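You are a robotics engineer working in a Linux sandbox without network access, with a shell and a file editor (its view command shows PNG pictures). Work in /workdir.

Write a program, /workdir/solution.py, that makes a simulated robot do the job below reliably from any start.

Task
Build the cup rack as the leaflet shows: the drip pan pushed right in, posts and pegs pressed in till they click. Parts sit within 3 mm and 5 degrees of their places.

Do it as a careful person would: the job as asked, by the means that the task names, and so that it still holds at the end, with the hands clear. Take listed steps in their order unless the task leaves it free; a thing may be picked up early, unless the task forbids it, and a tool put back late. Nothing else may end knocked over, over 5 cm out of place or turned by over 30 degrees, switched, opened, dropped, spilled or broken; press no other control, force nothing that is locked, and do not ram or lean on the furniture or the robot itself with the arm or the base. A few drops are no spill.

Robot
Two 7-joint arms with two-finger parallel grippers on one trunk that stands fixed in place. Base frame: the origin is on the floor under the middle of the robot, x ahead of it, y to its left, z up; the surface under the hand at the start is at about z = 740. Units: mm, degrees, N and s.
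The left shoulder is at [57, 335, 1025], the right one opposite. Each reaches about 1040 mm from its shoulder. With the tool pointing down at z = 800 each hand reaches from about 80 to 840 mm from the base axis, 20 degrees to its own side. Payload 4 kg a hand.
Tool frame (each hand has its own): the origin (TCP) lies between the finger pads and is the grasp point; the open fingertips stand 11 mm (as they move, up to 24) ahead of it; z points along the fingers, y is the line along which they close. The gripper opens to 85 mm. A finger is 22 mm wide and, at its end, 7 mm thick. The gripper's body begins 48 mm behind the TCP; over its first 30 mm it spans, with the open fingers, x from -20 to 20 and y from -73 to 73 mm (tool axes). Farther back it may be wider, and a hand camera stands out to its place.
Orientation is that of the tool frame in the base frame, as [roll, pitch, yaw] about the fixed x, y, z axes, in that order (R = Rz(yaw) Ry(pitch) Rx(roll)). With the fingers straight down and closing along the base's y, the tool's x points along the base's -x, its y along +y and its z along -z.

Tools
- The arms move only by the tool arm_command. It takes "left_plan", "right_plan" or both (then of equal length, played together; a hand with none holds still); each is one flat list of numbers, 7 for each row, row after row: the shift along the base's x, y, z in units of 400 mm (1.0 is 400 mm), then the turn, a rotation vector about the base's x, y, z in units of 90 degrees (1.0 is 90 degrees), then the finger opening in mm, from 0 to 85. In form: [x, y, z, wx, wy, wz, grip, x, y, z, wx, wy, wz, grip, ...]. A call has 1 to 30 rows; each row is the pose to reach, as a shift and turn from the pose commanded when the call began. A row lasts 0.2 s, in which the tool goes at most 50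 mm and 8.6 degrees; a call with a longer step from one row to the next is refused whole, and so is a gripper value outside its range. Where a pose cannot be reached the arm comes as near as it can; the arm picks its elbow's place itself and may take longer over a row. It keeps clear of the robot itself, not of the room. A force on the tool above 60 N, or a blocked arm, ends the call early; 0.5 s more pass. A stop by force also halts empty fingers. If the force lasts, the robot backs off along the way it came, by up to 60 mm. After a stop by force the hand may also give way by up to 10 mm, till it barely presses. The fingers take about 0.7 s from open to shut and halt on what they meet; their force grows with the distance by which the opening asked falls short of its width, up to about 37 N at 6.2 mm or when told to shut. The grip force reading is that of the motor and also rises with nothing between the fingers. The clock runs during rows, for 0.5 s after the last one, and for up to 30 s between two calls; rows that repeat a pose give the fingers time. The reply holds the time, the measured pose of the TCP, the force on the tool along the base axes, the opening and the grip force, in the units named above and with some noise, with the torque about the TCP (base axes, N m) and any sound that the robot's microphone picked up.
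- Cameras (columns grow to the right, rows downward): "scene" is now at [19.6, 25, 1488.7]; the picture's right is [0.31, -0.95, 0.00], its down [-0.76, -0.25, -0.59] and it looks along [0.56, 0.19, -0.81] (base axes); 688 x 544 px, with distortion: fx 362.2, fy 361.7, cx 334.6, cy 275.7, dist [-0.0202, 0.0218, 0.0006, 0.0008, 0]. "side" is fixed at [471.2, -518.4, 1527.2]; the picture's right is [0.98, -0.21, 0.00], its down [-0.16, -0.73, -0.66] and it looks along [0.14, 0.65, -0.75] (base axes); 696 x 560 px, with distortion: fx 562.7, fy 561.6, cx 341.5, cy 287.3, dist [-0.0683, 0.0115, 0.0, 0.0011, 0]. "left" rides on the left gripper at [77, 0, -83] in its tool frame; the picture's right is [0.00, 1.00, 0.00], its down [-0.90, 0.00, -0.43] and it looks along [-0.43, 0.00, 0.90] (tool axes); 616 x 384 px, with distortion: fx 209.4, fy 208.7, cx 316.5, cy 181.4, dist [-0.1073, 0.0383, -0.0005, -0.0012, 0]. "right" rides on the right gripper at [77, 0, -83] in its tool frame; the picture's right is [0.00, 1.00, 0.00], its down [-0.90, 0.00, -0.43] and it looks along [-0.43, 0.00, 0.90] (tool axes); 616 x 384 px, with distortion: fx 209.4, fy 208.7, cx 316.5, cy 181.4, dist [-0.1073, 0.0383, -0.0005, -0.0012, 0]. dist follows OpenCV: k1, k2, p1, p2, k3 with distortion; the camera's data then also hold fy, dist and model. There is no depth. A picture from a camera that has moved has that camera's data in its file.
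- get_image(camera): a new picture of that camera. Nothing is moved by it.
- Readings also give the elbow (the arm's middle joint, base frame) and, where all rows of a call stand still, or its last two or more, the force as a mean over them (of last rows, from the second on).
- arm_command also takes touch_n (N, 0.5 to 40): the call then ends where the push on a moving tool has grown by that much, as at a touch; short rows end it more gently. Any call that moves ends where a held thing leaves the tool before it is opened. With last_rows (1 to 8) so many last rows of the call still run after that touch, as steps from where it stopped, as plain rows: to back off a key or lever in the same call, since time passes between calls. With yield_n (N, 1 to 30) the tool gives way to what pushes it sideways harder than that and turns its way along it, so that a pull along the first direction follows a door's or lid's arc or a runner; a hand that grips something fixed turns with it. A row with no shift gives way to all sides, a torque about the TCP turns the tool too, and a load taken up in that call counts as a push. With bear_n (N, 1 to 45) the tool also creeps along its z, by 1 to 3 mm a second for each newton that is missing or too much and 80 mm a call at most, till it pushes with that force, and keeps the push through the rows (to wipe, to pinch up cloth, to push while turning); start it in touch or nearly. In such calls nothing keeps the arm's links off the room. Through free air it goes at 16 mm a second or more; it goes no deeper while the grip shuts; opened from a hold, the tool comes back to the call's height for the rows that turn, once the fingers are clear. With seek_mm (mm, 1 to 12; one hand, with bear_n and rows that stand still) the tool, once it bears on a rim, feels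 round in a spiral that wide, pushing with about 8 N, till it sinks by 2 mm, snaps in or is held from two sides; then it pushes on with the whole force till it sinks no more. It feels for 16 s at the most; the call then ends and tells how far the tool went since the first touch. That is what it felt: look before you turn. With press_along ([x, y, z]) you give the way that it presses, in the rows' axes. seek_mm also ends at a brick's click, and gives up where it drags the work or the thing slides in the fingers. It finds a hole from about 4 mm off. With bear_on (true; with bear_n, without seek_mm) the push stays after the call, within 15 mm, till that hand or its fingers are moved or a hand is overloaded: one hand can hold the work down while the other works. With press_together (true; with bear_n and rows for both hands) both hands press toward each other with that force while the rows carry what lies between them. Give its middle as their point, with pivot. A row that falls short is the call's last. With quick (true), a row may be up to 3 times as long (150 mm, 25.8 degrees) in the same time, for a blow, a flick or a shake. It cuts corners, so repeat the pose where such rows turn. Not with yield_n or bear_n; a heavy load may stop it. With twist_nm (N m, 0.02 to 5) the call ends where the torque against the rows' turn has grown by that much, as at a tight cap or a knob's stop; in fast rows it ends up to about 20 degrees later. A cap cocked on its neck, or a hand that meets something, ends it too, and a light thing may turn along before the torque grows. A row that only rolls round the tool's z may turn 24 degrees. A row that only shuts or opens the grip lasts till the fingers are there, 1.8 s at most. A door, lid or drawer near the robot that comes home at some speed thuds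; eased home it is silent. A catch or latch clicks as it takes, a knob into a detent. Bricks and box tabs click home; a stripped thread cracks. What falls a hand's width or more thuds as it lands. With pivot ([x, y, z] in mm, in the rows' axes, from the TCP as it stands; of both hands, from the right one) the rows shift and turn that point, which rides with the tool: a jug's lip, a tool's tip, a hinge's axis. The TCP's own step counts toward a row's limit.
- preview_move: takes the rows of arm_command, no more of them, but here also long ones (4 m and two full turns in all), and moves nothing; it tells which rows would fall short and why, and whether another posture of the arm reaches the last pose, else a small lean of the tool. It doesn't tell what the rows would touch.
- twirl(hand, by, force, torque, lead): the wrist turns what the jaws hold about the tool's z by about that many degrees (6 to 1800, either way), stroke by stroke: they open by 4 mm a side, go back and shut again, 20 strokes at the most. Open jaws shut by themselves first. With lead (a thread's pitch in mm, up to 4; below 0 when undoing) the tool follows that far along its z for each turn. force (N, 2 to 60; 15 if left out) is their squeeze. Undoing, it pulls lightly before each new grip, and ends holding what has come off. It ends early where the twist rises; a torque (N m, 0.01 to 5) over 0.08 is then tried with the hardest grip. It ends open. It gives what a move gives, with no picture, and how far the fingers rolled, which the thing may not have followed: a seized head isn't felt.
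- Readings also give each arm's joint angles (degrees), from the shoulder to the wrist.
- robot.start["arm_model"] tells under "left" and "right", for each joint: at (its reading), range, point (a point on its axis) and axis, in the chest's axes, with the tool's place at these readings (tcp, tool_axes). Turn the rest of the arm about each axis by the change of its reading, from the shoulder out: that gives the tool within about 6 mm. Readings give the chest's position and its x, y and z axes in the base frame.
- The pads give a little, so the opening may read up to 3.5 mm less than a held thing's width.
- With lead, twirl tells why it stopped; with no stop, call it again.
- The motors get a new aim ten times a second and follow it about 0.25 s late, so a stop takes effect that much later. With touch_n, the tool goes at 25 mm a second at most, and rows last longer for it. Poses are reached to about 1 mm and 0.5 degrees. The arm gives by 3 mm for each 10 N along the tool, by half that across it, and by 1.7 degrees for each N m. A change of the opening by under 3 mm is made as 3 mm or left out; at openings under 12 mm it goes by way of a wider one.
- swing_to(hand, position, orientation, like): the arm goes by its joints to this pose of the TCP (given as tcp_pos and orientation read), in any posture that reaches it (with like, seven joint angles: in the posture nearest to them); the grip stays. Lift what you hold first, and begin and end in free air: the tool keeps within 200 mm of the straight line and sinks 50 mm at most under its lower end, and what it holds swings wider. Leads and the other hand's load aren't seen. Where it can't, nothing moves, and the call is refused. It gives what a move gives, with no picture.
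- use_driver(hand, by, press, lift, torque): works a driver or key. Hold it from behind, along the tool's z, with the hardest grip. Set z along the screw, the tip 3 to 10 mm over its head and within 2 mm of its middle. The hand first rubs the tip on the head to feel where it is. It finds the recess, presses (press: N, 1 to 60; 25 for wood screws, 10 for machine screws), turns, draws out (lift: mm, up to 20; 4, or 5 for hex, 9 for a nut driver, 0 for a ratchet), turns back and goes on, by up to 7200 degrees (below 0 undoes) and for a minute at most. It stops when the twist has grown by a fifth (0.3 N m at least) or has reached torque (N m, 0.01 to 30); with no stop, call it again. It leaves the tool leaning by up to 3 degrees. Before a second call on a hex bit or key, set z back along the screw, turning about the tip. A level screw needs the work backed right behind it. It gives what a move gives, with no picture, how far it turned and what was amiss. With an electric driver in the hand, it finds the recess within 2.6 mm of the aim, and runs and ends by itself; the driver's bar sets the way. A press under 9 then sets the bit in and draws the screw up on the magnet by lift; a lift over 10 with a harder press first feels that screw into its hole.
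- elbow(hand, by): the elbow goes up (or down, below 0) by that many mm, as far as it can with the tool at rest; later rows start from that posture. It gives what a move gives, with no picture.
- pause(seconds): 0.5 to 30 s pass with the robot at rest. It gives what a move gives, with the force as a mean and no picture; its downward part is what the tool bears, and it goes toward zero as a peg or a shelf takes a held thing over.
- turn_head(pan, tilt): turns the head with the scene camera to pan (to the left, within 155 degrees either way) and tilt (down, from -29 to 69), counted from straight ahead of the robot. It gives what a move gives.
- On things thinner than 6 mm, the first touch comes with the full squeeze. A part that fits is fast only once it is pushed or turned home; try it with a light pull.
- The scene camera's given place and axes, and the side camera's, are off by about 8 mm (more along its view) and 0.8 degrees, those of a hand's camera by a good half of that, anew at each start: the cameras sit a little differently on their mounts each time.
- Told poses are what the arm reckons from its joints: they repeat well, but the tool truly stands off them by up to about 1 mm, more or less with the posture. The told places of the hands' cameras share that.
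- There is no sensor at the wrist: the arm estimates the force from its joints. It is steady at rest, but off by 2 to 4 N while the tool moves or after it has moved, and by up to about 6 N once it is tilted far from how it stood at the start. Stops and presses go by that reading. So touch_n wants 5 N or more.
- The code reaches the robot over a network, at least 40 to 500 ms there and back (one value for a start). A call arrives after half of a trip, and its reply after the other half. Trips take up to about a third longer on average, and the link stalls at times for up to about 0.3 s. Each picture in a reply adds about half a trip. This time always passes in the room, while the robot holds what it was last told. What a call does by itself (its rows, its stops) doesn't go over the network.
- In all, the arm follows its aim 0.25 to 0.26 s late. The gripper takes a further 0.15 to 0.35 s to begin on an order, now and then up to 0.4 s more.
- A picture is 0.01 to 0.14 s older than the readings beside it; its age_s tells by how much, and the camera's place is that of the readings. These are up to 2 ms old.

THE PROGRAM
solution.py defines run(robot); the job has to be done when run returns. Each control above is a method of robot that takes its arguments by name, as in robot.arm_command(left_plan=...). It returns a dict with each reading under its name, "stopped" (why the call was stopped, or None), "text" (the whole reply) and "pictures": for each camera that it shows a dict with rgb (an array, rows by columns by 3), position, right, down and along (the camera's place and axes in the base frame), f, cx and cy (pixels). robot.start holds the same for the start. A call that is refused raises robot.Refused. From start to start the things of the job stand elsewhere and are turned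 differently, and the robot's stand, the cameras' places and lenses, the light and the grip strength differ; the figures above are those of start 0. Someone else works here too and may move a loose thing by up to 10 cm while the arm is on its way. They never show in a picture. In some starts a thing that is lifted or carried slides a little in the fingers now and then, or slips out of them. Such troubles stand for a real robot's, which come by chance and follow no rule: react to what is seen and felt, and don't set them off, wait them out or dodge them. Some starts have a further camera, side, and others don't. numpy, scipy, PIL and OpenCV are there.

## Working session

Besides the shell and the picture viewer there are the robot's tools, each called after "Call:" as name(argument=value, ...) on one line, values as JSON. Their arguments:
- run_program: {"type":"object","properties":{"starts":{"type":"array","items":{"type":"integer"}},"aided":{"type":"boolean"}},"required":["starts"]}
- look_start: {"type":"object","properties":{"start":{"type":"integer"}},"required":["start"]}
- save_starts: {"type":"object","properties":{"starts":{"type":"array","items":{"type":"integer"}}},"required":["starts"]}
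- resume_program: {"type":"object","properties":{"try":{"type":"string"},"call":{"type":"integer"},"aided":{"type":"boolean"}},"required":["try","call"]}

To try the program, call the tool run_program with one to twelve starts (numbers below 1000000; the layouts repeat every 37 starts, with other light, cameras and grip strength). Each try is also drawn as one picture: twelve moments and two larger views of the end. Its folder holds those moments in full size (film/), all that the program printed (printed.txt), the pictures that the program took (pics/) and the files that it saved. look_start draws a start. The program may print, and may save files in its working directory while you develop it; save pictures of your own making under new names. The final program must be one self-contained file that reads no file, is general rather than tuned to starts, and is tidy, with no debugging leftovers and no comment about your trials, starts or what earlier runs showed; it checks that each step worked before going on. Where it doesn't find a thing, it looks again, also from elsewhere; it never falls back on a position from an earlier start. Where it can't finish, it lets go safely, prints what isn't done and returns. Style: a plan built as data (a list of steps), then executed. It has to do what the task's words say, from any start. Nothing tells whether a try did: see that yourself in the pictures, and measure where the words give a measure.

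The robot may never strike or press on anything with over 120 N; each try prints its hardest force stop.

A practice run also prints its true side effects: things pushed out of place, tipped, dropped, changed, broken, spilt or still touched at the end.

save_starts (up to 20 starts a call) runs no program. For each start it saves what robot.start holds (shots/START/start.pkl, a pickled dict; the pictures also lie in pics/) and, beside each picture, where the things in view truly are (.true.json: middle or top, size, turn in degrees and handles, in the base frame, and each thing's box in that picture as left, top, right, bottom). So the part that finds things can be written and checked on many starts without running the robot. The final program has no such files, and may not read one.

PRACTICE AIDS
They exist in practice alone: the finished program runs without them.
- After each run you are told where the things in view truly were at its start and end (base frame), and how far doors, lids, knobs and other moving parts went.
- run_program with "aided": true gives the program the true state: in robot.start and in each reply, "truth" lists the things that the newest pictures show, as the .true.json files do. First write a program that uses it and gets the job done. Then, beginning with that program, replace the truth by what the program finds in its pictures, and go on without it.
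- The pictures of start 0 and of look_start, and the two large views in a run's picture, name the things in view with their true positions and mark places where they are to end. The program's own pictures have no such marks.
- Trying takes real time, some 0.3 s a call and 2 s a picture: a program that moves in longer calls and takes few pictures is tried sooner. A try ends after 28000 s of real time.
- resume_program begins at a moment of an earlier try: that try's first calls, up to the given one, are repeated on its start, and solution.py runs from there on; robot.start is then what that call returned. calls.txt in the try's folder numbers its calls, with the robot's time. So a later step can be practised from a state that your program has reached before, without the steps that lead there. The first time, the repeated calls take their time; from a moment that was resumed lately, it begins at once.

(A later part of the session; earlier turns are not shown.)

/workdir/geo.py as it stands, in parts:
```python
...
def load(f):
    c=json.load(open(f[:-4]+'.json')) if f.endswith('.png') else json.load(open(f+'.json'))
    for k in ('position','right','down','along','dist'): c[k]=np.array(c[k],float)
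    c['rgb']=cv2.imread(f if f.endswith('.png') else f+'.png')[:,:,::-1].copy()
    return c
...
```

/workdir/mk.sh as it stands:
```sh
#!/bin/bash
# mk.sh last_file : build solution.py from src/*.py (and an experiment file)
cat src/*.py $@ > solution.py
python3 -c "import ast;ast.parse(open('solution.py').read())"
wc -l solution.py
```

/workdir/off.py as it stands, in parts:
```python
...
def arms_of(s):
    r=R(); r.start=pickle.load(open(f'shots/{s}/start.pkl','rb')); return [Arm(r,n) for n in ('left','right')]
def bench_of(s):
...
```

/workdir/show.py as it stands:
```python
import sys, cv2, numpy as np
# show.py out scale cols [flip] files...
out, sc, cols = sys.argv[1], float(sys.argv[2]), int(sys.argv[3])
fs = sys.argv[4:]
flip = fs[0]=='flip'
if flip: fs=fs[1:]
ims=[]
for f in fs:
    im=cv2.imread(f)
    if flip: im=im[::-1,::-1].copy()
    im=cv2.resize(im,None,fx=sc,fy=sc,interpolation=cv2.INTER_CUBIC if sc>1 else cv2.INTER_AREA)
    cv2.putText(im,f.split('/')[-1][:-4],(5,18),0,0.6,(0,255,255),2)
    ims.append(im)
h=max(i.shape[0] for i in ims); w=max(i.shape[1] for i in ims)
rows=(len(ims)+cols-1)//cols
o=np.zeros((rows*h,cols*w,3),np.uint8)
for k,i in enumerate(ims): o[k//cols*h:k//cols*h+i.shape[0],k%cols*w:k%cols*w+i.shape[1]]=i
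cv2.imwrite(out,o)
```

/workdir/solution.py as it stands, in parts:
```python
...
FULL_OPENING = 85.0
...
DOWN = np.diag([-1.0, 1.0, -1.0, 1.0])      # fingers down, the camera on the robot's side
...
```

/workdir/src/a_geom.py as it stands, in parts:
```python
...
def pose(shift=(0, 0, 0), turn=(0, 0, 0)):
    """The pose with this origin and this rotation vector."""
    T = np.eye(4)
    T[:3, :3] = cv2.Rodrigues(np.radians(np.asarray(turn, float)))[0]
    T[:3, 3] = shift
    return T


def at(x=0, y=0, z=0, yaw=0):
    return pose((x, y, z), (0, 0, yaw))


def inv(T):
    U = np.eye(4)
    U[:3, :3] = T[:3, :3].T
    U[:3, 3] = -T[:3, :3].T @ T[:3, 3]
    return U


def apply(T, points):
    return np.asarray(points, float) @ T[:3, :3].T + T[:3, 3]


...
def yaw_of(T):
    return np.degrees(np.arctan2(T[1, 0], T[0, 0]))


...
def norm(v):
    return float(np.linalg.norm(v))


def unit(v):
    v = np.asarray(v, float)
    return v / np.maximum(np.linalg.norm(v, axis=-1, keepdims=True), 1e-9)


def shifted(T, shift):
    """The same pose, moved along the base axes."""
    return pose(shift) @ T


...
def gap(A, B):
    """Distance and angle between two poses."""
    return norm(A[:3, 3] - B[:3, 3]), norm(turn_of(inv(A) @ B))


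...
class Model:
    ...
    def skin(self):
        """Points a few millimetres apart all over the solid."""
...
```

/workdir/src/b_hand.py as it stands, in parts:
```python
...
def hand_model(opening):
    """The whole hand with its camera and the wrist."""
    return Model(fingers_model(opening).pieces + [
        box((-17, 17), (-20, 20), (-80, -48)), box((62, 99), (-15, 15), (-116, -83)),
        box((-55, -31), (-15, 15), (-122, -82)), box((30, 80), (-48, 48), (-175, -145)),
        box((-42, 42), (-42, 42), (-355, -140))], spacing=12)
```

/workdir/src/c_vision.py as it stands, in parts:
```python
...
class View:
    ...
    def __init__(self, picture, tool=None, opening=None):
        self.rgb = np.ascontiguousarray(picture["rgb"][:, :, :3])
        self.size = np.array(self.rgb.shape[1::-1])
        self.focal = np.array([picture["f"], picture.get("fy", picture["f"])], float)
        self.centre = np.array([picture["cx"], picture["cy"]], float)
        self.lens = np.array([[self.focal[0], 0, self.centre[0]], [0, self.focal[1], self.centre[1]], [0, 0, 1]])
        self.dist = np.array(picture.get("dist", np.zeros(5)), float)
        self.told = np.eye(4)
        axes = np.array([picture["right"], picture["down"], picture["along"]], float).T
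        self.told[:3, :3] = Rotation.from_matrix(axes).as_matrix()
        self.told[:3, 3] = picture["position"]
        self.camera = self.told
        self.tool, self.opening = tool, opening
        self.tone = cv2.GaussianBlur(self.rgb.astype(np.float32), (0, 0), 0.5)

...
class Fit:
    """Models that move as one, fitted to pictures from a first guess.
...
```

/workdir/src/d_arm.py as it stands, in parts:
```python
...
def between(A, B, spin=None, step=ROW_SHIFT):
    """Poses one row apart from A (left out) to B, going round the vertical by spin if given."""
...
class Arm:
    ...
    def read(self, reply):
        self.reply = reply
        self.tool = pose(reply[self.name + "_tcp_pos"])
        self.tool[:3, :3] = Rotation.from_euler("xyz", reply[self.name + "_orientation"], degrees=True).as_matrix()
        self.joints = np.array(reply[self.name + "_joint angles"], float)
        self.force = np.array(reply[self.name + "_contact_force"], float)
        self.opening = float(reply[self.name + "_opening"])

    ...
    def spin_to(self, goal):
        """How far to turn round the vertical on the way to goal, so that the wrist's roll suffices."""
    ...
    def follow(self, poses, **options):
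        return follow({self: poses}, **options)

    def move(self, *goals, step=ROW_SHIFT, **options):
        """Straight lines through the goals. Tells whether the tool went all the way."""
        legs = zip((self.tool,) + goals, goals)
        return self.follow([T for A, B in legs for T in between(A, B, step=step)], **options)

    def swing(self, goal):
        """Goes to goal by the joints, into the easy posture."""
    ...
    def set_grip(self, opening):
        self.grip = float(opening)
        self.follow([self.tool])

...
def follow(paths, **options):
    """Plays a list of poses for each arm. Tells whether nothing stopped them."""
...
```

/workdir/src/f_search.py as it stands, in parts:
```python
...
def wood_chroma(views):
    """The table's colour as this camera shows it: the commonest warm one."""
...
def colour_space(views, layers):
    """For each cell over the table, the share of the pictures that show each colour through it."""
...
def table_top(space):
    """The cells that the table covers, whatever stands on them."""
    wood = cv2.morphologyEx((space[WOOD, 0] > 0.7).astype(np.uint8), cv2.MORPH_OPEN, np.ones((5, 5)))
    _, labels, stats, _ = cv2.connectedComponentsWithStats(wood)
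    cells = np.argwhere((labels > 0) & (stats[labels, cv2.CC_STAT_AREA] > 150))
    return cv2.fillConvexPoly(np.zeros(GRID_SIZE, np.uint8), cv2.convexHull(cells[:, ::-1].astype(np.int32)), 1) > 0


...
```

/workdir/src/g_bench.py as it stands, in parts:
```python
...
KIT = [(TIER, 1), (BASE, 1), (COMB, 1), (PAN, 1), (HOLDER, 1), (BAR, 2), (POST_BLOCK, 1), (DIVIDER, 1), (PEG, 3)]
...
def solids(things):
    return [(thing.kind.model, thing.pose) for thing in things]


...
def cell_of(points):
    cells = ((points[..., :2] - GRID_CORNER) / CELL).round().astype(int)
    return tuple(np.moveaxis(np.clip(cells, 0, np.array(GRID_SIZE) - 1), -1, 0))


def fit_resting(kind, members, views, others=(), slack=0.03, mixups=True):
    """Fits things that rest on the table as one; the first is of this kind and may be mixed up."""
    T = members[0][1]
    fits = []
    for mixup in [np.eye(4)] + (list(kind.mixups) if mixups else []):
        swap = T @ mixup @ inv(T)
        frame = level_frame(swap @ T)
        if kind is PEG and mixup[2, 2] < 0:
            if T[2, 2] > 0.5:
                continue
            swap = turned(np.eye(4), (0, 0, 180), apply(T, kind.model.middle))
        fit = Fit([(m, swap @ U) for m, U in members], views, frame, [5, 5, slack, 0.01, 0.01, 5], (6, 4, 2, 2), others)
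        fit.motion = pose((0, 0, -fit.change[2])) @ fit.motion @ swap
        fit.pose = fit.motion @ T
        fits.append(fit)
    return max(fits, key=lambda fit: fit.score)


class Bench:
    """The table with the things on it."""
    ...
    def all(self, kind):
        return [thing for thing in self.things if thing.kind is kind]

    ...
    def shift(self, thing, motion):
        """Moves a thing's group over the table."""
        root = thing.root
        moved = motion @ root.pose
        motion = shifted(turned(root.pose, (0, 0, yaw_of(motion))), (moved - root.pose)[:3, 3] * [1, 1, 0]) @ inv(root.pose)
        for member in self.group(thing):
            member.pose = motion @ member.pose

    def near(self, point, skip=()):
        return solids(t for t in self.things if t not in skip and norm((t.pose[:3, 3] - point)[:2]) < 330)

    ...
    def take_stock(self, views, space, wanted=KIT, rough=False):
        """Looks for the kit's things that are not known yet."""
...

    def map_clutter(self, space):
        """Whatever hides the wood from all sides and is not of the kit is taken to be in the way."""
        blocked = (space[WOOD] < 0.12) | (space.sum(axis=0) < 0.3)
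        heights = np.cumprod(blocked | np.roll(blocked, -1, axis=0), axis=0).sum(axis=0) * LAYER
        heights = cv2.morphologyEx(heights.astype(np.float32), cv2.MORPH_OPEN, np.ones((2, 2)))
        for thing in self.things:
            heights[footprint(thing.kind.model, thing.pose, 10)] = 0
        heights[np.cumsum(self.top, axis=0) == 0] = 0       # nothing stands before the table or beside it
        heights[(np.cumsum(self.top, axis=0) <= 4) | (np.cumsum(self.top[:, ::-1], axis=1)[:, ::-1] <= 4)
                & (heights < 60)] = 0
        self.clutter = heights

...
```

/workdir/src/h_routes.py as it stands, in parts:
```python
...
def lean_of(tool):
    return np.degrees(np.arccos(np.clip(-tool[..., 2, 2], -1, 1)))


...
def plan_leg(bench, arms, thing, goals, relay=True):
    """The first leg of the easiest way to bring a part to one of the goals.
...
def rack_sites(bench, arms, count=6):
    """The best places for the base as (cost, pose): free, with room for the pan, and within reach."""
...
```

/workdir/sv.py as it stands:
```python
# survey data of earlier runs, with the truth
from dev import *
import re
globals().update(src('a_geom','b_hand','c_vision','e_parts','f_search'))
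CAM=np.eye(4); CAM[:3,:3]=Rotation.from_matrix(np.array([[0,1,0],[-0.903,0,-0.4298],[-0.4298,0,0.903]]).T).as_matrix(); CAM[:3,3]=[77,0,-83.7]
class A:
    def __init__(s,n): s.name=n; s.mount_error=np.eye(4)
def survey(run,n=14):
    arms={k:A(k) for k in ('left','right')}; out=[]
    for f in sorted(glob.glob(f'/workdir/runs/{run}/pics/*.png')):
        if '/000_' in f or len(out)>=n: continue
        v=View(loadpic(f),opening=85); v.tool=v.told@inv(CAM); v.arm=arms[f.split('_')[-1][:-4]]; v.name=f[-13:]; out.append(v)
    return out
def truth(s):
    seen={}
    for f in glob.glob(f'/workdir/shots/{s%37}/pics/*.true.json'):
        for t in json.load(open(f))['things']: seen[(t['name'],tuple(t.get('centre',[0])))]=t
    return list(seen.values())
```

View /workdir/v/a.png

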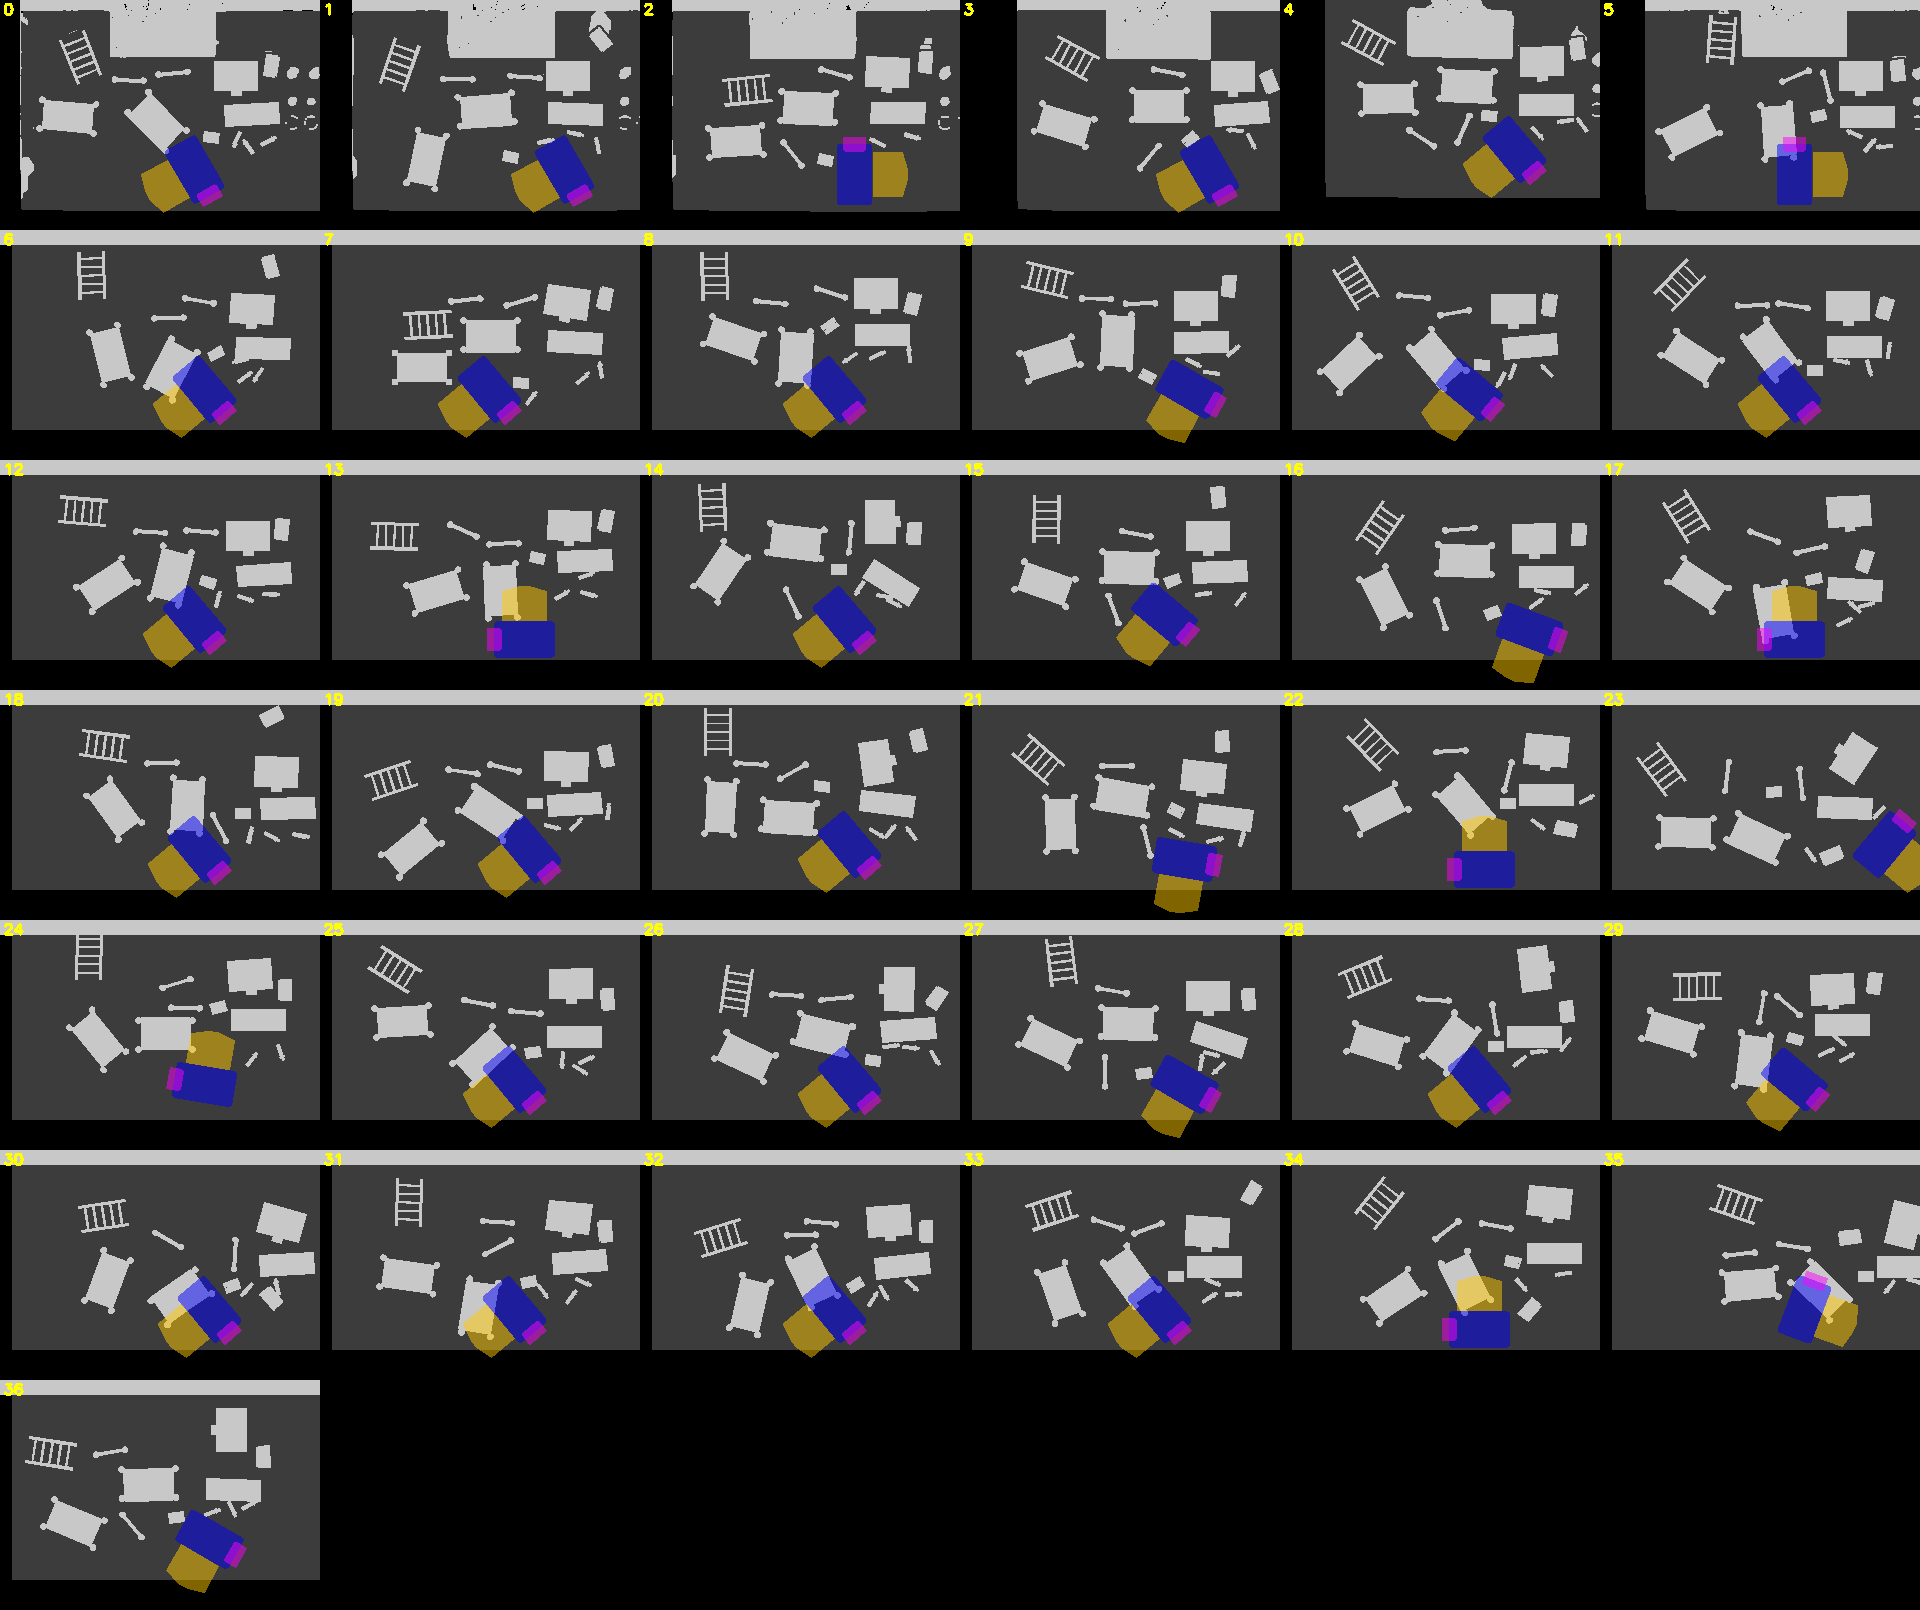

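```bash
cd /workdir && cat > src/i_work.py <<'E'

# ----------------------------------------------------------------------------
# Looking, fetching and fitting
# ----------------------------------------------------------------------------

# Where the left hand looks down from (x, y, yaw); the right one mirrors it.
SURVEY = [(380, 230, 0), (620, 280, 0), (660, 250, 90), (600, 540, 90), (690, 300, 180), (600, 560, 270),
          (580, 220, 270)]
SURVEY_HEIGHT = 1010.0
PARKED = (330, 620, 1080)


class Setback(Exception):
    """Something did not go as it should; the step may be tried again."""


class Worker:
    def __init__(self, robot):
        self.robot = robot
        self.arms = [Arm(robot, name) for name in ("left", "right")]
        self.bench = Bench()

    # Looking

    def survey(self):
        """Both hands look the table over, and everything on it is found anew."""
        views = []
        for arm in self.arms:
            self.rise(arm, SURVEY_HEIGHT)
            arm.grip = FULL_OPENING
        for x, y, yaw in SURVEY:
            goals = {arm: at(x, arm.side * y, SURVEY_HEIGHT, arm.side * yaw) @ DOWN for arm in self.arms}
            follow({arm: between(arm.tool, goal, arm.spin_to(goal)) for arm, goal in goals.items()})
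            views += [arm.look() for arm in self.arms]
        if not self.bench.things:
            self.calibrate(views)
        self.bench.update(views)

    def calibrate(self, views):
        for arm in self.arms:
            arm.wood = wood_chroma([view for view in views if view.arm is arm])
        rough, space = Bench(), colour_space(views, 12)
        rough.top = table_top(space)
        rough.take_stock(views, space, KIT[:5], rough=True)
        if rough.things:
            calibrate(views, solids(rough.things))

    def locate(self, thing, views):
        """Corrects the place of a thing's group on the table from new pictures."""
        group = self.bench.group(thing)
        members = solids([thing] + [t for t in group if t is not thing])
        others = self.bench.near(thing.pose[:3, 3], group)
        fit = fit_resting(thing.kind, members, views, others, mixups=False)
        note("locate", thing.kind.name, fit.score, fit.change, fit.error)
        if fit.score < 0.4:
            raise Setback(f"the {thing.kind.name} is not where it was")
        self.bench.shift(thing, fit.motion)
        return norm(fit.change[:2])

    def check_load(self, arm, view):
        """Measures how the part sits in the fingers."""
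        thing = arm.load
        fit = Fit([(thing.kind.model, view.tool @ arm.hold)], [view], view.tool, [1.5, 0.3, 1.5, 0.5, 3, 0.5])
        note("hold", thing.kind.name, fit.score, fit.change, fit.error, arm.opening)
        if fit.score < 0.35:
            raise Setback(f"the {thing.kind.name} is not in the fingers as it should be")
        arm.hold = inv(view.tool) @ fit.pose
        thing.pose = fit.pose

    # Moving

    def rise(self, arm, height):
        if arm.tool[2, 3] < height - 5:
            arm.move(shifted(arm.tool, (0, 0, height - arm.tool[2, 3])))

    def travel(self, arm, goal):
        """Goes to goal over everything that stands in between."""
        points = [hand_model(arm.opening).skin[::2]]
        if arm.load:
            points.append(apply(arm.hold, arm.load.kind.model.skin[::2]))
        points = np.vstack(points)
        heights = TABLE + 25 + cv2.dilate(self.bench.heights([arm.load]), np.ones((9, 9)))
        poses = [arm.tool] + between(arm.tool, goal, arm.spin_to(goal), 40)
        lifts = []
        for T in poses:
            body = apply(T, points)
            lifts.append(max(0, (heights[cell_of(body)] - body[:, 2]).max()))
        lifts = np.array([max(lifts[max(0, k - 1):k + 2]) for k in range(len(lifts))])
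        steps = np.arange(len(lifts))
        lifts = (lifts - 25 * np.abs(steps[:, None] - steps)).max(axis=1)
        way = [shifted(T, (0, 0, lift)) for T, lift in zip(poses, lifts)]
        arm.move(way[0], *way, way[-1], goal)
        note("travel", arm.name, goal[:3, 3], lifts.max(), gap(arm.tool, goal), arm.joints)
        self.expect_load(arm)
        if max(gap(arm.tool, goal)) > 4:
            high = shifted(goal, (0, 0, lifts.max() + 50))
            arm.move(shifted(arm.tool, (0, 0, 50)))
            if not ((arm.swing(high) or arm.swing(way[-1])) and arm.move(goal)):
                raise Setback(f"the {arm.name} hand does not get to its place")

    def expect_load(self, arm):
        if arm.load and arm.reply["stopped"] and "left the" in arm.reply["stopped"]:
            raise Setback(f"the {arm.load.kind.name} has slipped out of the fingers")

    def make_way(self, arm):
        """Takes the other hand aside."""
        for other in self.arms:
            x, y, z = PARKED
            goal = at(x, other.side * y, z, other.side * 90) @ DOWN
            if other is not arm and gap(other.tool, goal)[0] > 20:
                self.travel(other, goal)

    def lower(self, arm, goal, touch=8):
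        """Goes the last bit gently. Tells how far short of goal it touched."""
        arm.move(goal, step=5, touch_n=touch)
        note("lower", goal[:3, 3] - arm.tool[:3, 3], arm.force, arm.reply["stopped"])
        return gap(arm.tool, goal)[0]

    # Handling

    def pick(self, arm, thing, grip):
        arm.grip = grip.opening
        for _ in range(3):
            self.travel(arm, shifted(thing.pose @ grip.pose, (0, 0, HOVER)))
            if self.locate(thing, [arm.look()]) < 6:
                break
        goal = thing.pose @ grip.pose
        arm.move(shifted(goal, (0, 0, 35)))
        if self.lower(arm, goal) > 3:
            raise Setback(f"something is in the way at the {thing.kind.name}")
        arm.set_grip(0)
        note("grip", arm.opening, arm.force, arm.reply[arm.name + "_finger_force"])
        arm.load, arm.hold, thing.host = thing, inv(grip.pose), None
        arm.move(shifted(arm.tool, (0, 0, 36)), step=12)
        self.expect_load(arm)
        self.check_load(arm, arm.look())

    def let_go(self, arm, opening):
        thing, arm.load = arm.load, None
        thing.pose = arm.tool @ arm.hold
        arm.set_grip(opening)
        arm.move(shifted(arm.tool, (0, 0, HOVER)), step=15)

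    def set_down(self, arm, grip, place):
        thing = arm.load
        self.travel(arm, shifted(place @ inv(arm.hold), (0, 0, 30)))
        self.check_load(arm, arm.look())
        self.lower(arm, shifted(place @ inv(arm.hold), (0, 0, -1.5)), 5)
        self.let_go(arm, grip.opening)
        thing.pose = place
        self.locate(thing, [arm.look()])

    def fit_in(self, arm, grip, step, host, seat):
        thing = arm.load

        def tool_at(share):
            """The tool's pose with the part at this share of its way out from the seat."""
            return host.pose @ pose(share * np.array(step.way)) @ seat @ inv(arm.hold)

        def look():
            view = arm.look()
            self.check_load(arm, view)
            self.locate(host, [view])

        self.travel(arm, shifted(tool_at(1), (0, 0, 25)))
        look()
        self.lower(arm, tool_at(1))
        look()
        arm.move(tool_at(1))
        short = self.lower(arm, tool_at(0))
        inward = -host.pose[:3, :3] @ unit(step.way)
        if short > 3:
            arm.follow([arm.tool] * 3, bear_n=step.press, seek_mm=4, press_along=inward.tolist())
        else:
            arm.follow([arm.tool] * 8, bear_n=step.press, press_along=inward.tolist())
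        note("press", tool_at(0)[:3, 3] - arm.tool[:3, 3], arm.force, arm.reply["text"])
        self.let_go(arm, grip.opening)
        thing.pose, thing.host = host.pose @ seat, host
        view = arm.look()
        fit = Fit(solids([thing]), [view], thing.pose, [2, 2, 2, 2, 2, 2], others=self.bench.near(thing.pose[:3, 3], [thing]))
        note("seated", fit.score, fit.change, fit.error)
        thing.done = True

    # Steps

    def plan(self, step):
        """The easiest next leg for a step, with the host and the seats that it may lead to."""
        things = [thing for thing in self.bench.all(step.kind) if not thing.done]
        if not things:
            raise Setback(f"no {step.kind.name} is to be seen")
        host = self.bench.all(step.host)[0]
        seats = [step.seat @ twin for twin in step.kind.twins]
        goals = [[host.pose @ pose(step.way) @ seat, host.pose @ seat] for seat in seats]
        legs = [plan_leg(self.bench, self.arms, thing, goals, relay=False) for thing in things]
        if min(leg.cost for leg in legs) > RELAY:
            legs = [plan_leg(self.bench, self.arms, thing, goals) for thing in things]
        return min(legs, key=lambda leg: leg.cost), host, seats

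    def place_base(self):
        base = self.bench.all(BASE)[0]
        sites = rack_sites(self.bench, self.arms)
        legs = [(cost, site, plan_leg(self.bench, self.arms, base, [[site]], relay=False)) for cost, site in sites]
        _, site, leg = min(legs, key=lambda entry: entry[0] + entry[2].cost)
        note("site", site[:2, 3], yaw_of(site), leg.cost, leg.arm.name)
        if gap(site, base.pose)[0] > 0.1:
            self.make_way(leg.arm)
            self.pick(leg.arm, base, leg.grip)
            self.set_down(leg.arm, leg.grip, site)
        base.done = True

    def do(self, step):
        if step.host is None:
            return self.place_base()
        for _ in range(4):
            leg, host, seats = self.plan(step)
            note("leg", step.kind.name, leg.cost, leg.arm.name, leg.grip.pose[:3, 3], lean_of(leg.thing.pose @ leg.grip.pose), leg.goal)
            if leg.cost >= NO_WAY:
                break
            self.make_way(leg.arm)
            self.pick(leg.arm, leg.thing, leg.grip)
            if leg.place is None:
                return self.fit_in(leg.arm, leg.grip, step, host, seats[leg.goal])
            self.set_down(leg.arm, leg.grip, leg.place)
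        raise Setback(f"there is no way to bring the {step.kind.name} to its place")
E
cat > src/j_plan.py <<'E'

# ----------------------------------------------------------------------------
# The plan, in the leaflet's order
# ----------------------------------------------------------------------------

# seat: the part's pose in its host. way: from the seat to where it enters. press: newtons.
Step = collections.namedtuple("Step", "kind host seat way press")

PLAN = [
    Step(BASE, None, None, None, 0),
    Step(PAN, BASE, PAN_SEAT, PAN_WAY, 6),
    Step(COMB, BASE, at(0, 0, 26), (0, 0, 35), 6),
    Step(HOLDER, BASE, HOLDER_SEAT, (0, 0, 27), 6),
    Step(DIVIDER, HOLDER, at(3.65, 0, 2), (0, 0, 84), 6),
    *[Step(POST, BASE, at(x, y, 36), (0, 0, 26), 30) for x, y in CORNERS],
    Step(TIER, BASE, at(0, 0, 140.5), (0, 0, 45), 10),
    *[Step(PEG, TIER, at(x, 0, 8), (0, 0, 18), 25) for x in SOCKETS],
    *[Step(BAR, TIER, at(x, 0, 24), (0, 0, 21), 15) for x in (108, -108)],
]


def run(robot):
    worker = Worker(robot)
    worker.survey()
    for step in PLAN:
        try:
            worker.do(step)
        except Setback as setback:
            print(f"Not done: {step.kind.name}; {setback}")
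            return
E
cat > x_dev.py <<'E'

import time as _time
_T0 = _time.time()
_ROBOT = [None]
def _fmt(v):
    if isinstance(v, (float, np.floating)): return f"{v:.2f}"
    if isinstance(v, np.ndarray): return "[" + " ".join(f"{x:.1f}" for x in v.ravel()) + "]"
    if isinstance(v, tuple): return "(" + " ".join(_fmt(x) for x in v) + ")"
    return str(v)
class _Spy:
    def __init__(s, r): s._r = r; s.n = 0; s.t = 0; s.Refused = r.Refused; s.start = r.start
    def __getattr__(s, k):
        f = getattr(s._r, k)
        def g(**kw):
            try: rep = f(**kw)
            except s.Refused as e:
                s.n += 1; note("REFUSED", k, str(e)[:300]); raise
            s.n += 1; s.t = rep.get("time", s.t)
            odd = {q: v for q, v in rep.items() if q not in s._r.start and q not in ("pictures", "text", "stopped")}
            if rep.get("stopped") or odd: note("  !", k, rep.get("stopped"), str(odd)[:400])
            return rep
        return g
def note(*a):
    r = _ROBOT[0]
    with open("log.txt", "a") as f: print(f"#{r.n} {r.t:.0f}s", *[_fmt(v) for v in a], file=f)
_run = run
def run(robot):
    _ROBOT[0] = robot = _Spy(robot)
    try: _run(robot)
    except Exception:
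        import traceback; note(traceback.format_exc()); print(traceback.format_exc()[-600:])
    note("end", _time.time() - _T0)
E
python3 - <<'E'
s=open('src/g_bench.py').read()
s=s.replace("""    def map_clutter(self, space):""","""    def update(self, views):
        space = colour_space(views, 36)
        self.top = table_top(space)
        self.take_stock(views, space)
        self.map_clutter(space)

    def map_clutter(self, space):""")
s=s.replace("""        fit = Fit([(m, swap""","""        fit = Fit([(m, swap""")
open('src/g_bench.py','w').write(s)
s=open('src/c_vision.py').read()
s=s.replace("""        self.tool, self.opening = tool, opening
""","""        self.tool, self.opening = tool, opening
""")
open('src/c_vision.py','w').write(s)
E
cat > t12.py <<'E'
from off import *
G=src('a_geom','b_hand','c_vision','d_arm','e_parts','f_search','g_bench','h_routes','i_work','j_plan'); 
import off; off.__dict__.update(G); globals().update(G)
off.NAMES={'cup rack base':BASE,'upper tier':TIER,'drip pan':PAN,'chopstick holder':HOLDER,'saucer comb':COMB,'carrying bar':BAR}
off.KINDS={k.name:k for k in (BASE,PAN,COMB,HOLDER,DIVIDER,POST,TIER,PEG,BAR,POST_BLOCK,DIVIDER_BLOCK)}
G['note']=lambda *a:None
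class W(Worker):
    def __init__(s,k): s.arms=arms_of(k); s.bench=bench_of(k); s.out=[]
    def make_way(s,a): pass
    def pick(s,arm,thing,grip): arm.load=thing; thing.host=None; s.out.append(f'{thing.kind.name.split()[-1][:4]}:{arm.name[0]}{lean_of(thing.pose@grip.pose):.0f}')
    def set_down(s,arm,grip,place): arm.load.pose=place; s.out[-1]+='>'
    def fit_in(s,arm,grip,step,host,seat): t=arm.load; t.pose=host.pose@seat; t.host=host; t.done=True; s.out[-1]+=f'/{lean_of(t.pose@grip.pose):.0f}({s.c:.0f})'
    def plan(s,step): r=Worker.plan(s,step); s.c=r[0].cost; return r
if __name__=='__main__':
  for k in map(int,sys.argv[1:]):
    w=W(k); t=time.time()
    for st in PLAN:
        try: w.do(st)
        except Setback as e: w.out.append('FAIL '+str(e)); break
    print(k,f'{time.time()-t:.0f}s',' '.join(w.out),flush=True)
E
python3 t12.py 0 1 2 3 4 5
```

```text
0 12s base:l0> pan:r0/0(35) comb:l16/16(29) hold:r0/0(17) divi:r0/0(13) post:l0/0(0) post:r0/0(0) post:r0/0(0) post:r16/16(1) tier:l0/0(0) peg:l47/46(15) peg:r33/60(31) peg:r33/60(33) bar:l16/16(1) bar:l16/16(24)
1 14s base:l0> pan:r0/0(42) comb:l16/16(7) hold:r32/32(38) divi:l0/0(13) post:l16/16(1) post:r0/0(0) post:r16/16(1) post:r0/0(0) tier:l16/16(1) peg:l3> peg:l47/46(15) FAIL there is no way to bring the peg to its place
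2 12s base:l0> pan:r0/0(46) comb:l0/0(0) hold:r0/0(18) divi:r0/0(13) post:r0/0(0) post:r0/0(0) post:r0/0(0) post:r0/0(1) tier:l0/0(0) peg:r0/0(0) peg:l33/60(32) peg:l47/46(37) bar:l16/16(1) bar:r32/32(20)
3 12s base:l0> pan:r16> pan:r16/16(8) comb:l16/16(1) hold:r28/28(21) divi:l0/0(13) post:l16/16(1) post:r0/0(0) post:r16/16(1) post:r0/0(0) tier:l0/0(0) peg:r0/0(1) peg:r3> peg:r47/46(15) FAIL there is no way to bring the peg to its place
4 12s base:l0> pan:r0/0(27) comb:l32/32(22) hold:r16/16(17) divi:l0/0(13) post:r0/0(0) post:r0/0(0) post:r0/0(0) post:r0/0(0) tier:l0/0(0) peg:r3> peg:r33/60(18) peg:l3> peg:l47/46(15) FAIL there is no way to bring the peg to its place
5 11s base:r0> pan:r0/0(38) comb:l32/32(39) hold:r0/0(14) divi:l0/0(13) post:r0/0(0) post:r0/0(0) post:r0/0(0) post:r0/0(0) tier:l0/0(0) peg:r47/46(15) peg:l47/46(22) FAIL there is no way to bring the peg to its place
```

```bash
cd /workdir && ./mk.sh x_dev.py
```

```text
1464 solution.py
```

Call:
run_program(starts=[0,2])

```text
start 0: the program ran to its end; ended at 82 s after 47 calls; force stops 0; side effects: cr drip is still touched; picture: runs/008_start0/film.png
truly, at the start (base frame, mm): cup rack base middle [553.0, 250.0, 768.0], turned -135.0 degrees; drip pan middle [724.0, -65.0, 755.0], turned -90.0 degrees; saucer comb middle [807.0, 556.0, 763.0], turned 22.0 degrees; chopstick holder middle [775.0, -207.0, 780.0], turned 83.0 degrees; divider middle [488.0, 34.0, 789.0], turned -97.0 degrees; upper tier middle [572.0, 607.0, 752.0], turned 85.0 degrees; carrying bar middle [718.0, 361.0, 757.0], turned 178.0 degrees; carrying bar middle [746.0, 188.0, 757.0], turned 5.0 degrees; rack post middle [599.0, -38.0, 816.0], turned 93.0 degrees; rack post middle [602.0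, -98.0, 816.0], turned 93.0 degrees; rack post middle [605.0, -158.0, 816.0], turned 93.0 degrees; rack post middle [609.0, -218.0, 816.0], turned 93.0 degrees; cup peg middle [479.0, -68.0, 748.0], turned 54.0 degrees; cup peg middle [451.0, -114.0, 748.0], turned 139.0 degrees; cup peg middle [473.0, -195.0, 748.0], turned -166.0 degrees; post block middle [582.0, -129.0, 752.0], turned -87.0 degrees
truly, at the end (base frame, mm): cup rack base middle [360.0, 99.0, 768.0], turned -150.0 degrees; drip pan middle [288.0, 226.0, 783.0], turned -150.0 degrees; saucer comb middle [807.0, 556.0, 763.0], turned 22.0 degrees; chopstick holder middle [775.0, -207.0, 780.0], turned 83.0 degrees; divider middle [488.0, 34.0, 789.0], turned -97.0 degrees; upper tier middle [572.0, 607.0, 752.0], turned 85.0 degrees; carrying bar middle [718.0, 361.0, 757.0], turned 178.0 degrees; carrying bar middle [746.0, 188.0, 757.0], turned 5.0 degrees; rack post middle [599.0, -38.0, 816.0], turned 93.0 degrees; rack post middle [602.0, -98.0, 816.0], turned 93.0 degrees; rack post middle [605.0, -158.0, 816.0], turned 93.0 degrees; rack post middle [609.0, -218.0, 816.0], turned 93.0 degrees; cup peg middle [479.0, -68.0, 748.0], turned 54.0 degrees; cup peg middle [451.0, -114.0, 748.0], turned 139.0 degrees; cup peg middle [473.0, -195.0, 748.0], turned -166.0 degrees; slotted block middle [488.0, 34.0, 752.0], turned -97.0 degrees
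Not done: drip pan; the base is not where it was

start 2: the program ran to its end; ended at 105 s after 47 calls; force stops 0; side effects: cr drip is still touched; picture: runs/008_start2/film.png
truly, at the start (base frame, mm): cup rack base middle [611.0, 203.0, 768.0], turned -92.0 degrees; drip pan middle [740.0, -113.0, 755.0], turned -92.0 degrees; saucer comb middle [677.0, 448.0, 763.0], turned 96.0 degrees; chopstick holder middle [789.0, -265.0, 780.0], turned -92.0 degrees; divider middle [398.0, 135.0, 789.0], turned -101.0 degrees; upper tier middle [473.0, 494.0, 752.0], turned 93.0 degrees; carrying bar middle [423.0, 267.0, 757.0], turned 128.0 degrees; carrying bar middle [745.0, 95.0, 757.0], turned 164.0 degrees; rack post middle [610.0, -65.0, 816.0], turned 90.0 degrees; rack post middle [610.0, -125.0, 816.0], turned 90.0 degrees; rack post middle [610.0, -185.0, 816.0], turned 90.0 degrees; rack post middle [610.0, -245.0, 816.0], turned 90.0 degrees; cup peg middle [471.0, -72.0, 748.0], turned 170.0 degrees; cup peg middle [564.0, -155.0, 782.0], turned 90.0 degrees; cup peg middle [494.0, -213.0, 748.0], turned 0.0 degrees; post block middle [588.0, -155.0, 752.0], turned -90.0 degrees
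truly, at the end (base frame, mm): cup rack base middle [340.0, 18.0, 768.0], turned 0.0 degrees; drip pan middle [339.0, -124.0, 783.0], turned 0.0 degrees; saucer comb middle [677.0, 448.0, 763.0], turned 96.0 degrees; chopstick holder middle [789.0, -265.0, 780.0], turned -92.0 degrees; divider middle [398.0, 135.0, 789.0], turned -101.0 degrees; upper tier middle [473.0, 494.0, 752.0], turned 93.0 degrees; carrying bar middle [423.0, 267.0, 757.0], turned 128.0 degrees; carrying bar middle [745.0, 95.0, 757.0], turned 164.0 degrees; rack post middle [610.0, -65.0, 816.0], turned 90.0 degrees; rack post middle [610.0, -125.0, 816.0], turned 90.0 degrees; rack post middle [610.0, -185.0, 816.0], turned 90.0 degrees; rack post middle [610.0, -245.0, 816.0], turned 90.0 degrees; cup peg middle [471.0, -72.0, 748.0], turned 170.0 degrees; cup peg middle [564.0, -155.0, 782.0], turned 90.0 degrees; cup peg middle [494.0, -213.0, 748.0], turned 0.0 degrees; post block middle [588.0, -155.0, 752.0], turned -90.0 degrees
Not done: drip pan; the base is not where it was
```

```bash
cd /workdir && cat runs/008_start0/log.txt; tail -12 runs/008_start2/log.txt; ls runs/008_start0/pics | tail -8; python3 show.py v/a.png 1.2 2 flip $(ls runs/008_start0/pics/*.png | tail -4)
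```

```text
#1 1s   ! arm_command None {"left joints allow a turn about the tool's z of": [50.0, -360.0]}
#2 3s   ! arm_command None {"left joints allow a turn about the tool's z of": [90.0, -330.0], "right joints allow a turn about the tool's z of": [340.0, -20.0]}
#3 3s   ! get_image None {'taken': ''}
#4 3s   ! get_image None {'taken': ''}
#5 5s   ! arm_command None {"left joints allow a turn about the tool's z of": [30.0, -360.0], "right joints allow a turn about the tool's z of": [360.0, -20.0]}
#6 5s   ! get_image None {'taken': ''}
#7 5s   ! get_image None {'taken': ''}
#8 8s   ! arm_command None {"left joints allow a turn about the tool's z of": [120.0, -260.0], "right joints allow a turn about the tool's z of": [280.0, -100.0]}
#9 8s   ! get_image None {'taken': ''}
#10 8s   ! get_image None {'taken': ''}
#11 10s   ! arm_command None {"left joints allow a turn about the tool's z of": [90.0, -300.0], "right joints allow a turn about the tool's z of": [310.0, -80.0]}
#12 10s   ! get_image None {'taken': ''}
#13 10s   ! get_image None {'taken': ''}
#14 13s   ! arm_command None {"left joints allow a turn about the tool's z of": [190.0, -180.0], "right joints allow a turn about the tool's z of": [190.0, -180.0]}
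#15 13s   ! get_image None {'taken': ''}
#16 13s   ! get_image None {'taken': ''}
#17 16s   ! arm_command None {"left joints allow a turn about the tool's z of": [270.0, -120.0], "right joints allow a turn about the tool's z of": [130.0, -250.0]}
#18 16s   ! get_image None {'taken': ''}
#19 16s   ! get_image None {'taken': ''}
#20 19s   ! arm_command None {"left joints allow a turn about the tool's z of": [320.0, -80.0], "right joints allow a turn about the tool's z of": [110.0, -310.0]}
#21 19s   ! get_image None {'taken': ''}
#22 19s   ! get_image None {'taken': ''}
#22 19s site [360.0 100.0] -150.00 0.00 left
#23 40s   ! arm_command None {"right joints allow a turn about the tool's z of": [350.0, -60.0]}
#24 42s   ! arm_command None {'left_mean force': [0.29, -0.31, -1.28], 'right_mean force': [-1.46, -0.2, 1.16], "right joints allow a turn about the tool's z of": [360.0, -30.0]}
#24 42s travel right [330.0 -620.0 1080.0] 0 (0.41 0.37) [-32.9 11.5 18.2 87.7 -3.7 81.1 141.0]
#25 45s   ! arm_command None {'left_mean force': [-2.07, -1.18, 0.14], 'right_mean force': [-2.33, 0.19, 1.11], "left joints allow a turn about the tool's z of": [280.0, -160.0]}
#25 45s travel left [591.8 209.0 853.3] 0 (0.59 0.29) [0.5 44.5 -21.8 80.6 17.9 58.2 -70.3]
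#26 45s   ! get_image None {'taken': ''}
#26 45s locate base 0.78 [0.1 0.8 0.0 -0.0 0.0 0.1] [0.0 0.0 0.0 0.0 0.0 0.0]
#27 46s   ! arm_command None {"left joints allow a turn about the tool's z of": [280.0, -160.0]}
#28 48s   ! arm_command None {"left joints allow a turn about the tool's z of": [280.0, -160.0]}
#28 48s lower [0.9 -0.5 0.1] [-2.3 -1.6 -0.7] None
#29 49s   ! arm_command None {'left_mean force': [-1.99, -2.29, -0.55], 'right_mean force': [-2.62, 0.06, 1.57], "left joints allow a turn about the tool's z of": [280.0, -160.0]}
#29 49s grip 2.90 [-2.6 -1.7 2.0] 32.60
#30 50s   ! arm_command None {"left joints allow a turn about the tool's z of": [280.0, -160.0]}
#31 50s   ! get_image None {'taken': ''}
#31 50s hold base 0.74 [1.1 -0.4 -1.6 -0.5 -0.3 0.1] [0.1 0.1 0.2 0.1 0.1 0.0] 2.90
#32 53s   ! arm_command None {'left_mean force': [-1.26, 0.58, -4.53], 'right_mean force': [-2.33, -0.28, 1.48], "left joints allow a turn about the tool's z of": [310.0, -160.0]}
#32 53s travel left [387.5 50.2 821.7] 0 (0.69 0.22) [24.7 36.5 -23.6 106.4 21.5 42.0 -90.3]
#33 53s   ! get_image None {'taken': ''}
#33 53s hold base 0.69 [0.1 -0.1 1.6 0.8 -0.0 0.0] [0.1 0.1 0.2 0.1 0.1 0.0] 2.90
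#34 56s   ! arm_command stopped in row 6 (left hand): the force on the tool changed by as much as was asked; the commanded pose now lies on the row's line, as far along as the tool got {"left joints allow a turn about the tool's z of": [310.0, -160.0], 'stopped in row 6 (left hand)': "the force on the tool changed by as much as was asked; the commanded pose now lies on the row's line, as far along as the tool got"}
#34 56s lower [-0.6 1.0 -1.6] [-1.7 0.9 -2.1] stopped in row 6 (left hand): the force on the tool changed by as much as was asked; the commanded pose now lies on the row's line, as far along as the tool got
#35 57s   ! arm_command None {'left_mean force': [-1.54, 1.01, -0.32], 'right_mean force': [-2.39, -0.29, 1.46], "left joints allow a turn about the tool's z of": [310.0, -160.0]}
#36 58s   ! arm_command None {"left joints allow a turn about the tool's z of": [310.0, -160.0]}
#37 58s   ! get_image None {'taken': ''}
#37 58s locate base 0.79 [-0.4 -1.0 0.0 -0.0 0.0 -0.2] [0.0 0.0 0.0 0.0 0.0 0.0]
#37 58s leg drip pan 34.66 right [0.0 -67.0 31.8] 0.00 0
#38 66s   ! arm_command None {'left_mean force': [-1.83, -2.05, -0.74], 'right_mean force': [-2.09, -0.2, 0.6], "left joints allow a turn about the tool's z of": [100.0, -310.0]}
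#38 66s travel left [330.0 620.0 1080.0] 0 (1.10 0.30) [-96.9 32.5 -83.8 85.6 32.2 90.3 104.3]
#39 71s   ! arm_command None {"right joints allow a turn about the tool's z of": [360.0, -30.0]}
#39 71s travel right [656.1 -66.8 831.8] 73.18 (0.47 0.24) [19.1 58.4 -12.1 52.1 11.0 70.2 150.4]
#40 71s   ! get_image None {'taken': ''}
#40 71s locate drip pan 0.69 [0.3 1.1 -0.0 -0.0 -0.0 0.1] [0.1 0.2 0.0 0.0 0.0 0.1]
#41 72s   ! arm_command None {"right joints allow a turn about the tool's z of": [360.0, -30.0]}
#42 74s   ! arm_command None {"right joints allow a turn about the tool's z of": [360.0, -40.0]}
#42 74s lower [-0.1 -0.5 0.9] [-1.8 -0.9 2.0] None
#43 76s   ! arm_command None {'left_mean force': [-1.92, -1.84, 0.27], 'right_mean force': [-1.79, -0.63, 1.45], "right joints allow a turn about the tool's z of": [360.0, -40.0]}
#43 76s grip 40.00 [-1.5 -0.4 0.8] 37.00
#44 77s   ! arm_command None {"right joints allow a turn about the tool's z of": [360.0, -30.0]}
#45 77s   ! get_image None {'taken': ''}
#45 77s hold drip pan 0.56 [-1.0 0.0 2.1 0.1 -1.0 -0.3] [0.2 0.3 0.3 0.2 0.1 0.2] 40.00
#46 82s   ! arm_command None {"right joints allow a turn about the tool's z of": [250.0, -150.0]}
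#46 82s travel right [254.3 282.9 800.9] 139.87 (1.51 0.32) [71.8 58.1 -0.6 57.7 -0.3 63.6 47.9]
#47 82s   ! get_image None {'taken': ''}
#47 82s hold drip pan 0.55 [0.2 0.0 -0.6 0.1 0.5 -0.1] [0.2 0.2 0.3 0.2 0.1 0.2] 40.00
#47 82s locate base 0.00 [0.0 0.0 0.0 0.0 0.0 0.0] [5.0 5.0 0.0 0.0 0.0 5.0]
#47 82s end 87.09
#42 96s lower [0.8 0.1 1.5] [-0.2 0.2 -0.5] None
#43 98s   ! arm_command None {'left_mean force': [-0.6, 0.88, -0.44], 'right_mean force': [-0.24, 0.16, -0.4], "right joints allow a turn about the tool's z of": [180.0, -220.0]}
#43 98s grip 40.00 [-0.2 -1.0 -1.0] 22.60
#44 99s   ! arm_command None {"right joints allow a turn about the tool's z of": [170.0, -220.0]}
#45 99s   ! get_image None {'taken': ''}
#45 99s hold drip pan 0.58 [2.9 0.3 -4.1 -0.4 -2.1 -0.4] [0.2 0.2 0.2 0.2 0.2 0.1] 40.00
#46 104s   ! arm_command None {"right joints allow a turn about the tool's z of": [310.0, -180.0]}
#46 104s travel right [339.2 -193.6 794.7] 142.58 (0.45 0.34) [9.1 29.4 -19.2 131.0 19.7 21.5 45.5]
#47 104s   ! get_image None {'taken': ''}
#47 104s hold drip pan 0.63 [-1.2 0.3 1.3 0.1 2.1 0.1] [0.1 0.2 0.2 0.2 0.2 0.1] 40.00
#47 104s locate base 0.00 [0.0 0.0 0.0 0.0 0.0 0.0] [5.0 5.0 0.0 0.0 0.0 5.0]
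#47 104s end 99.39
043_left.json
043_left.png
048_right.json
048_right.png
054_right.json
054_right.png
057_right.json
057_right.png
```

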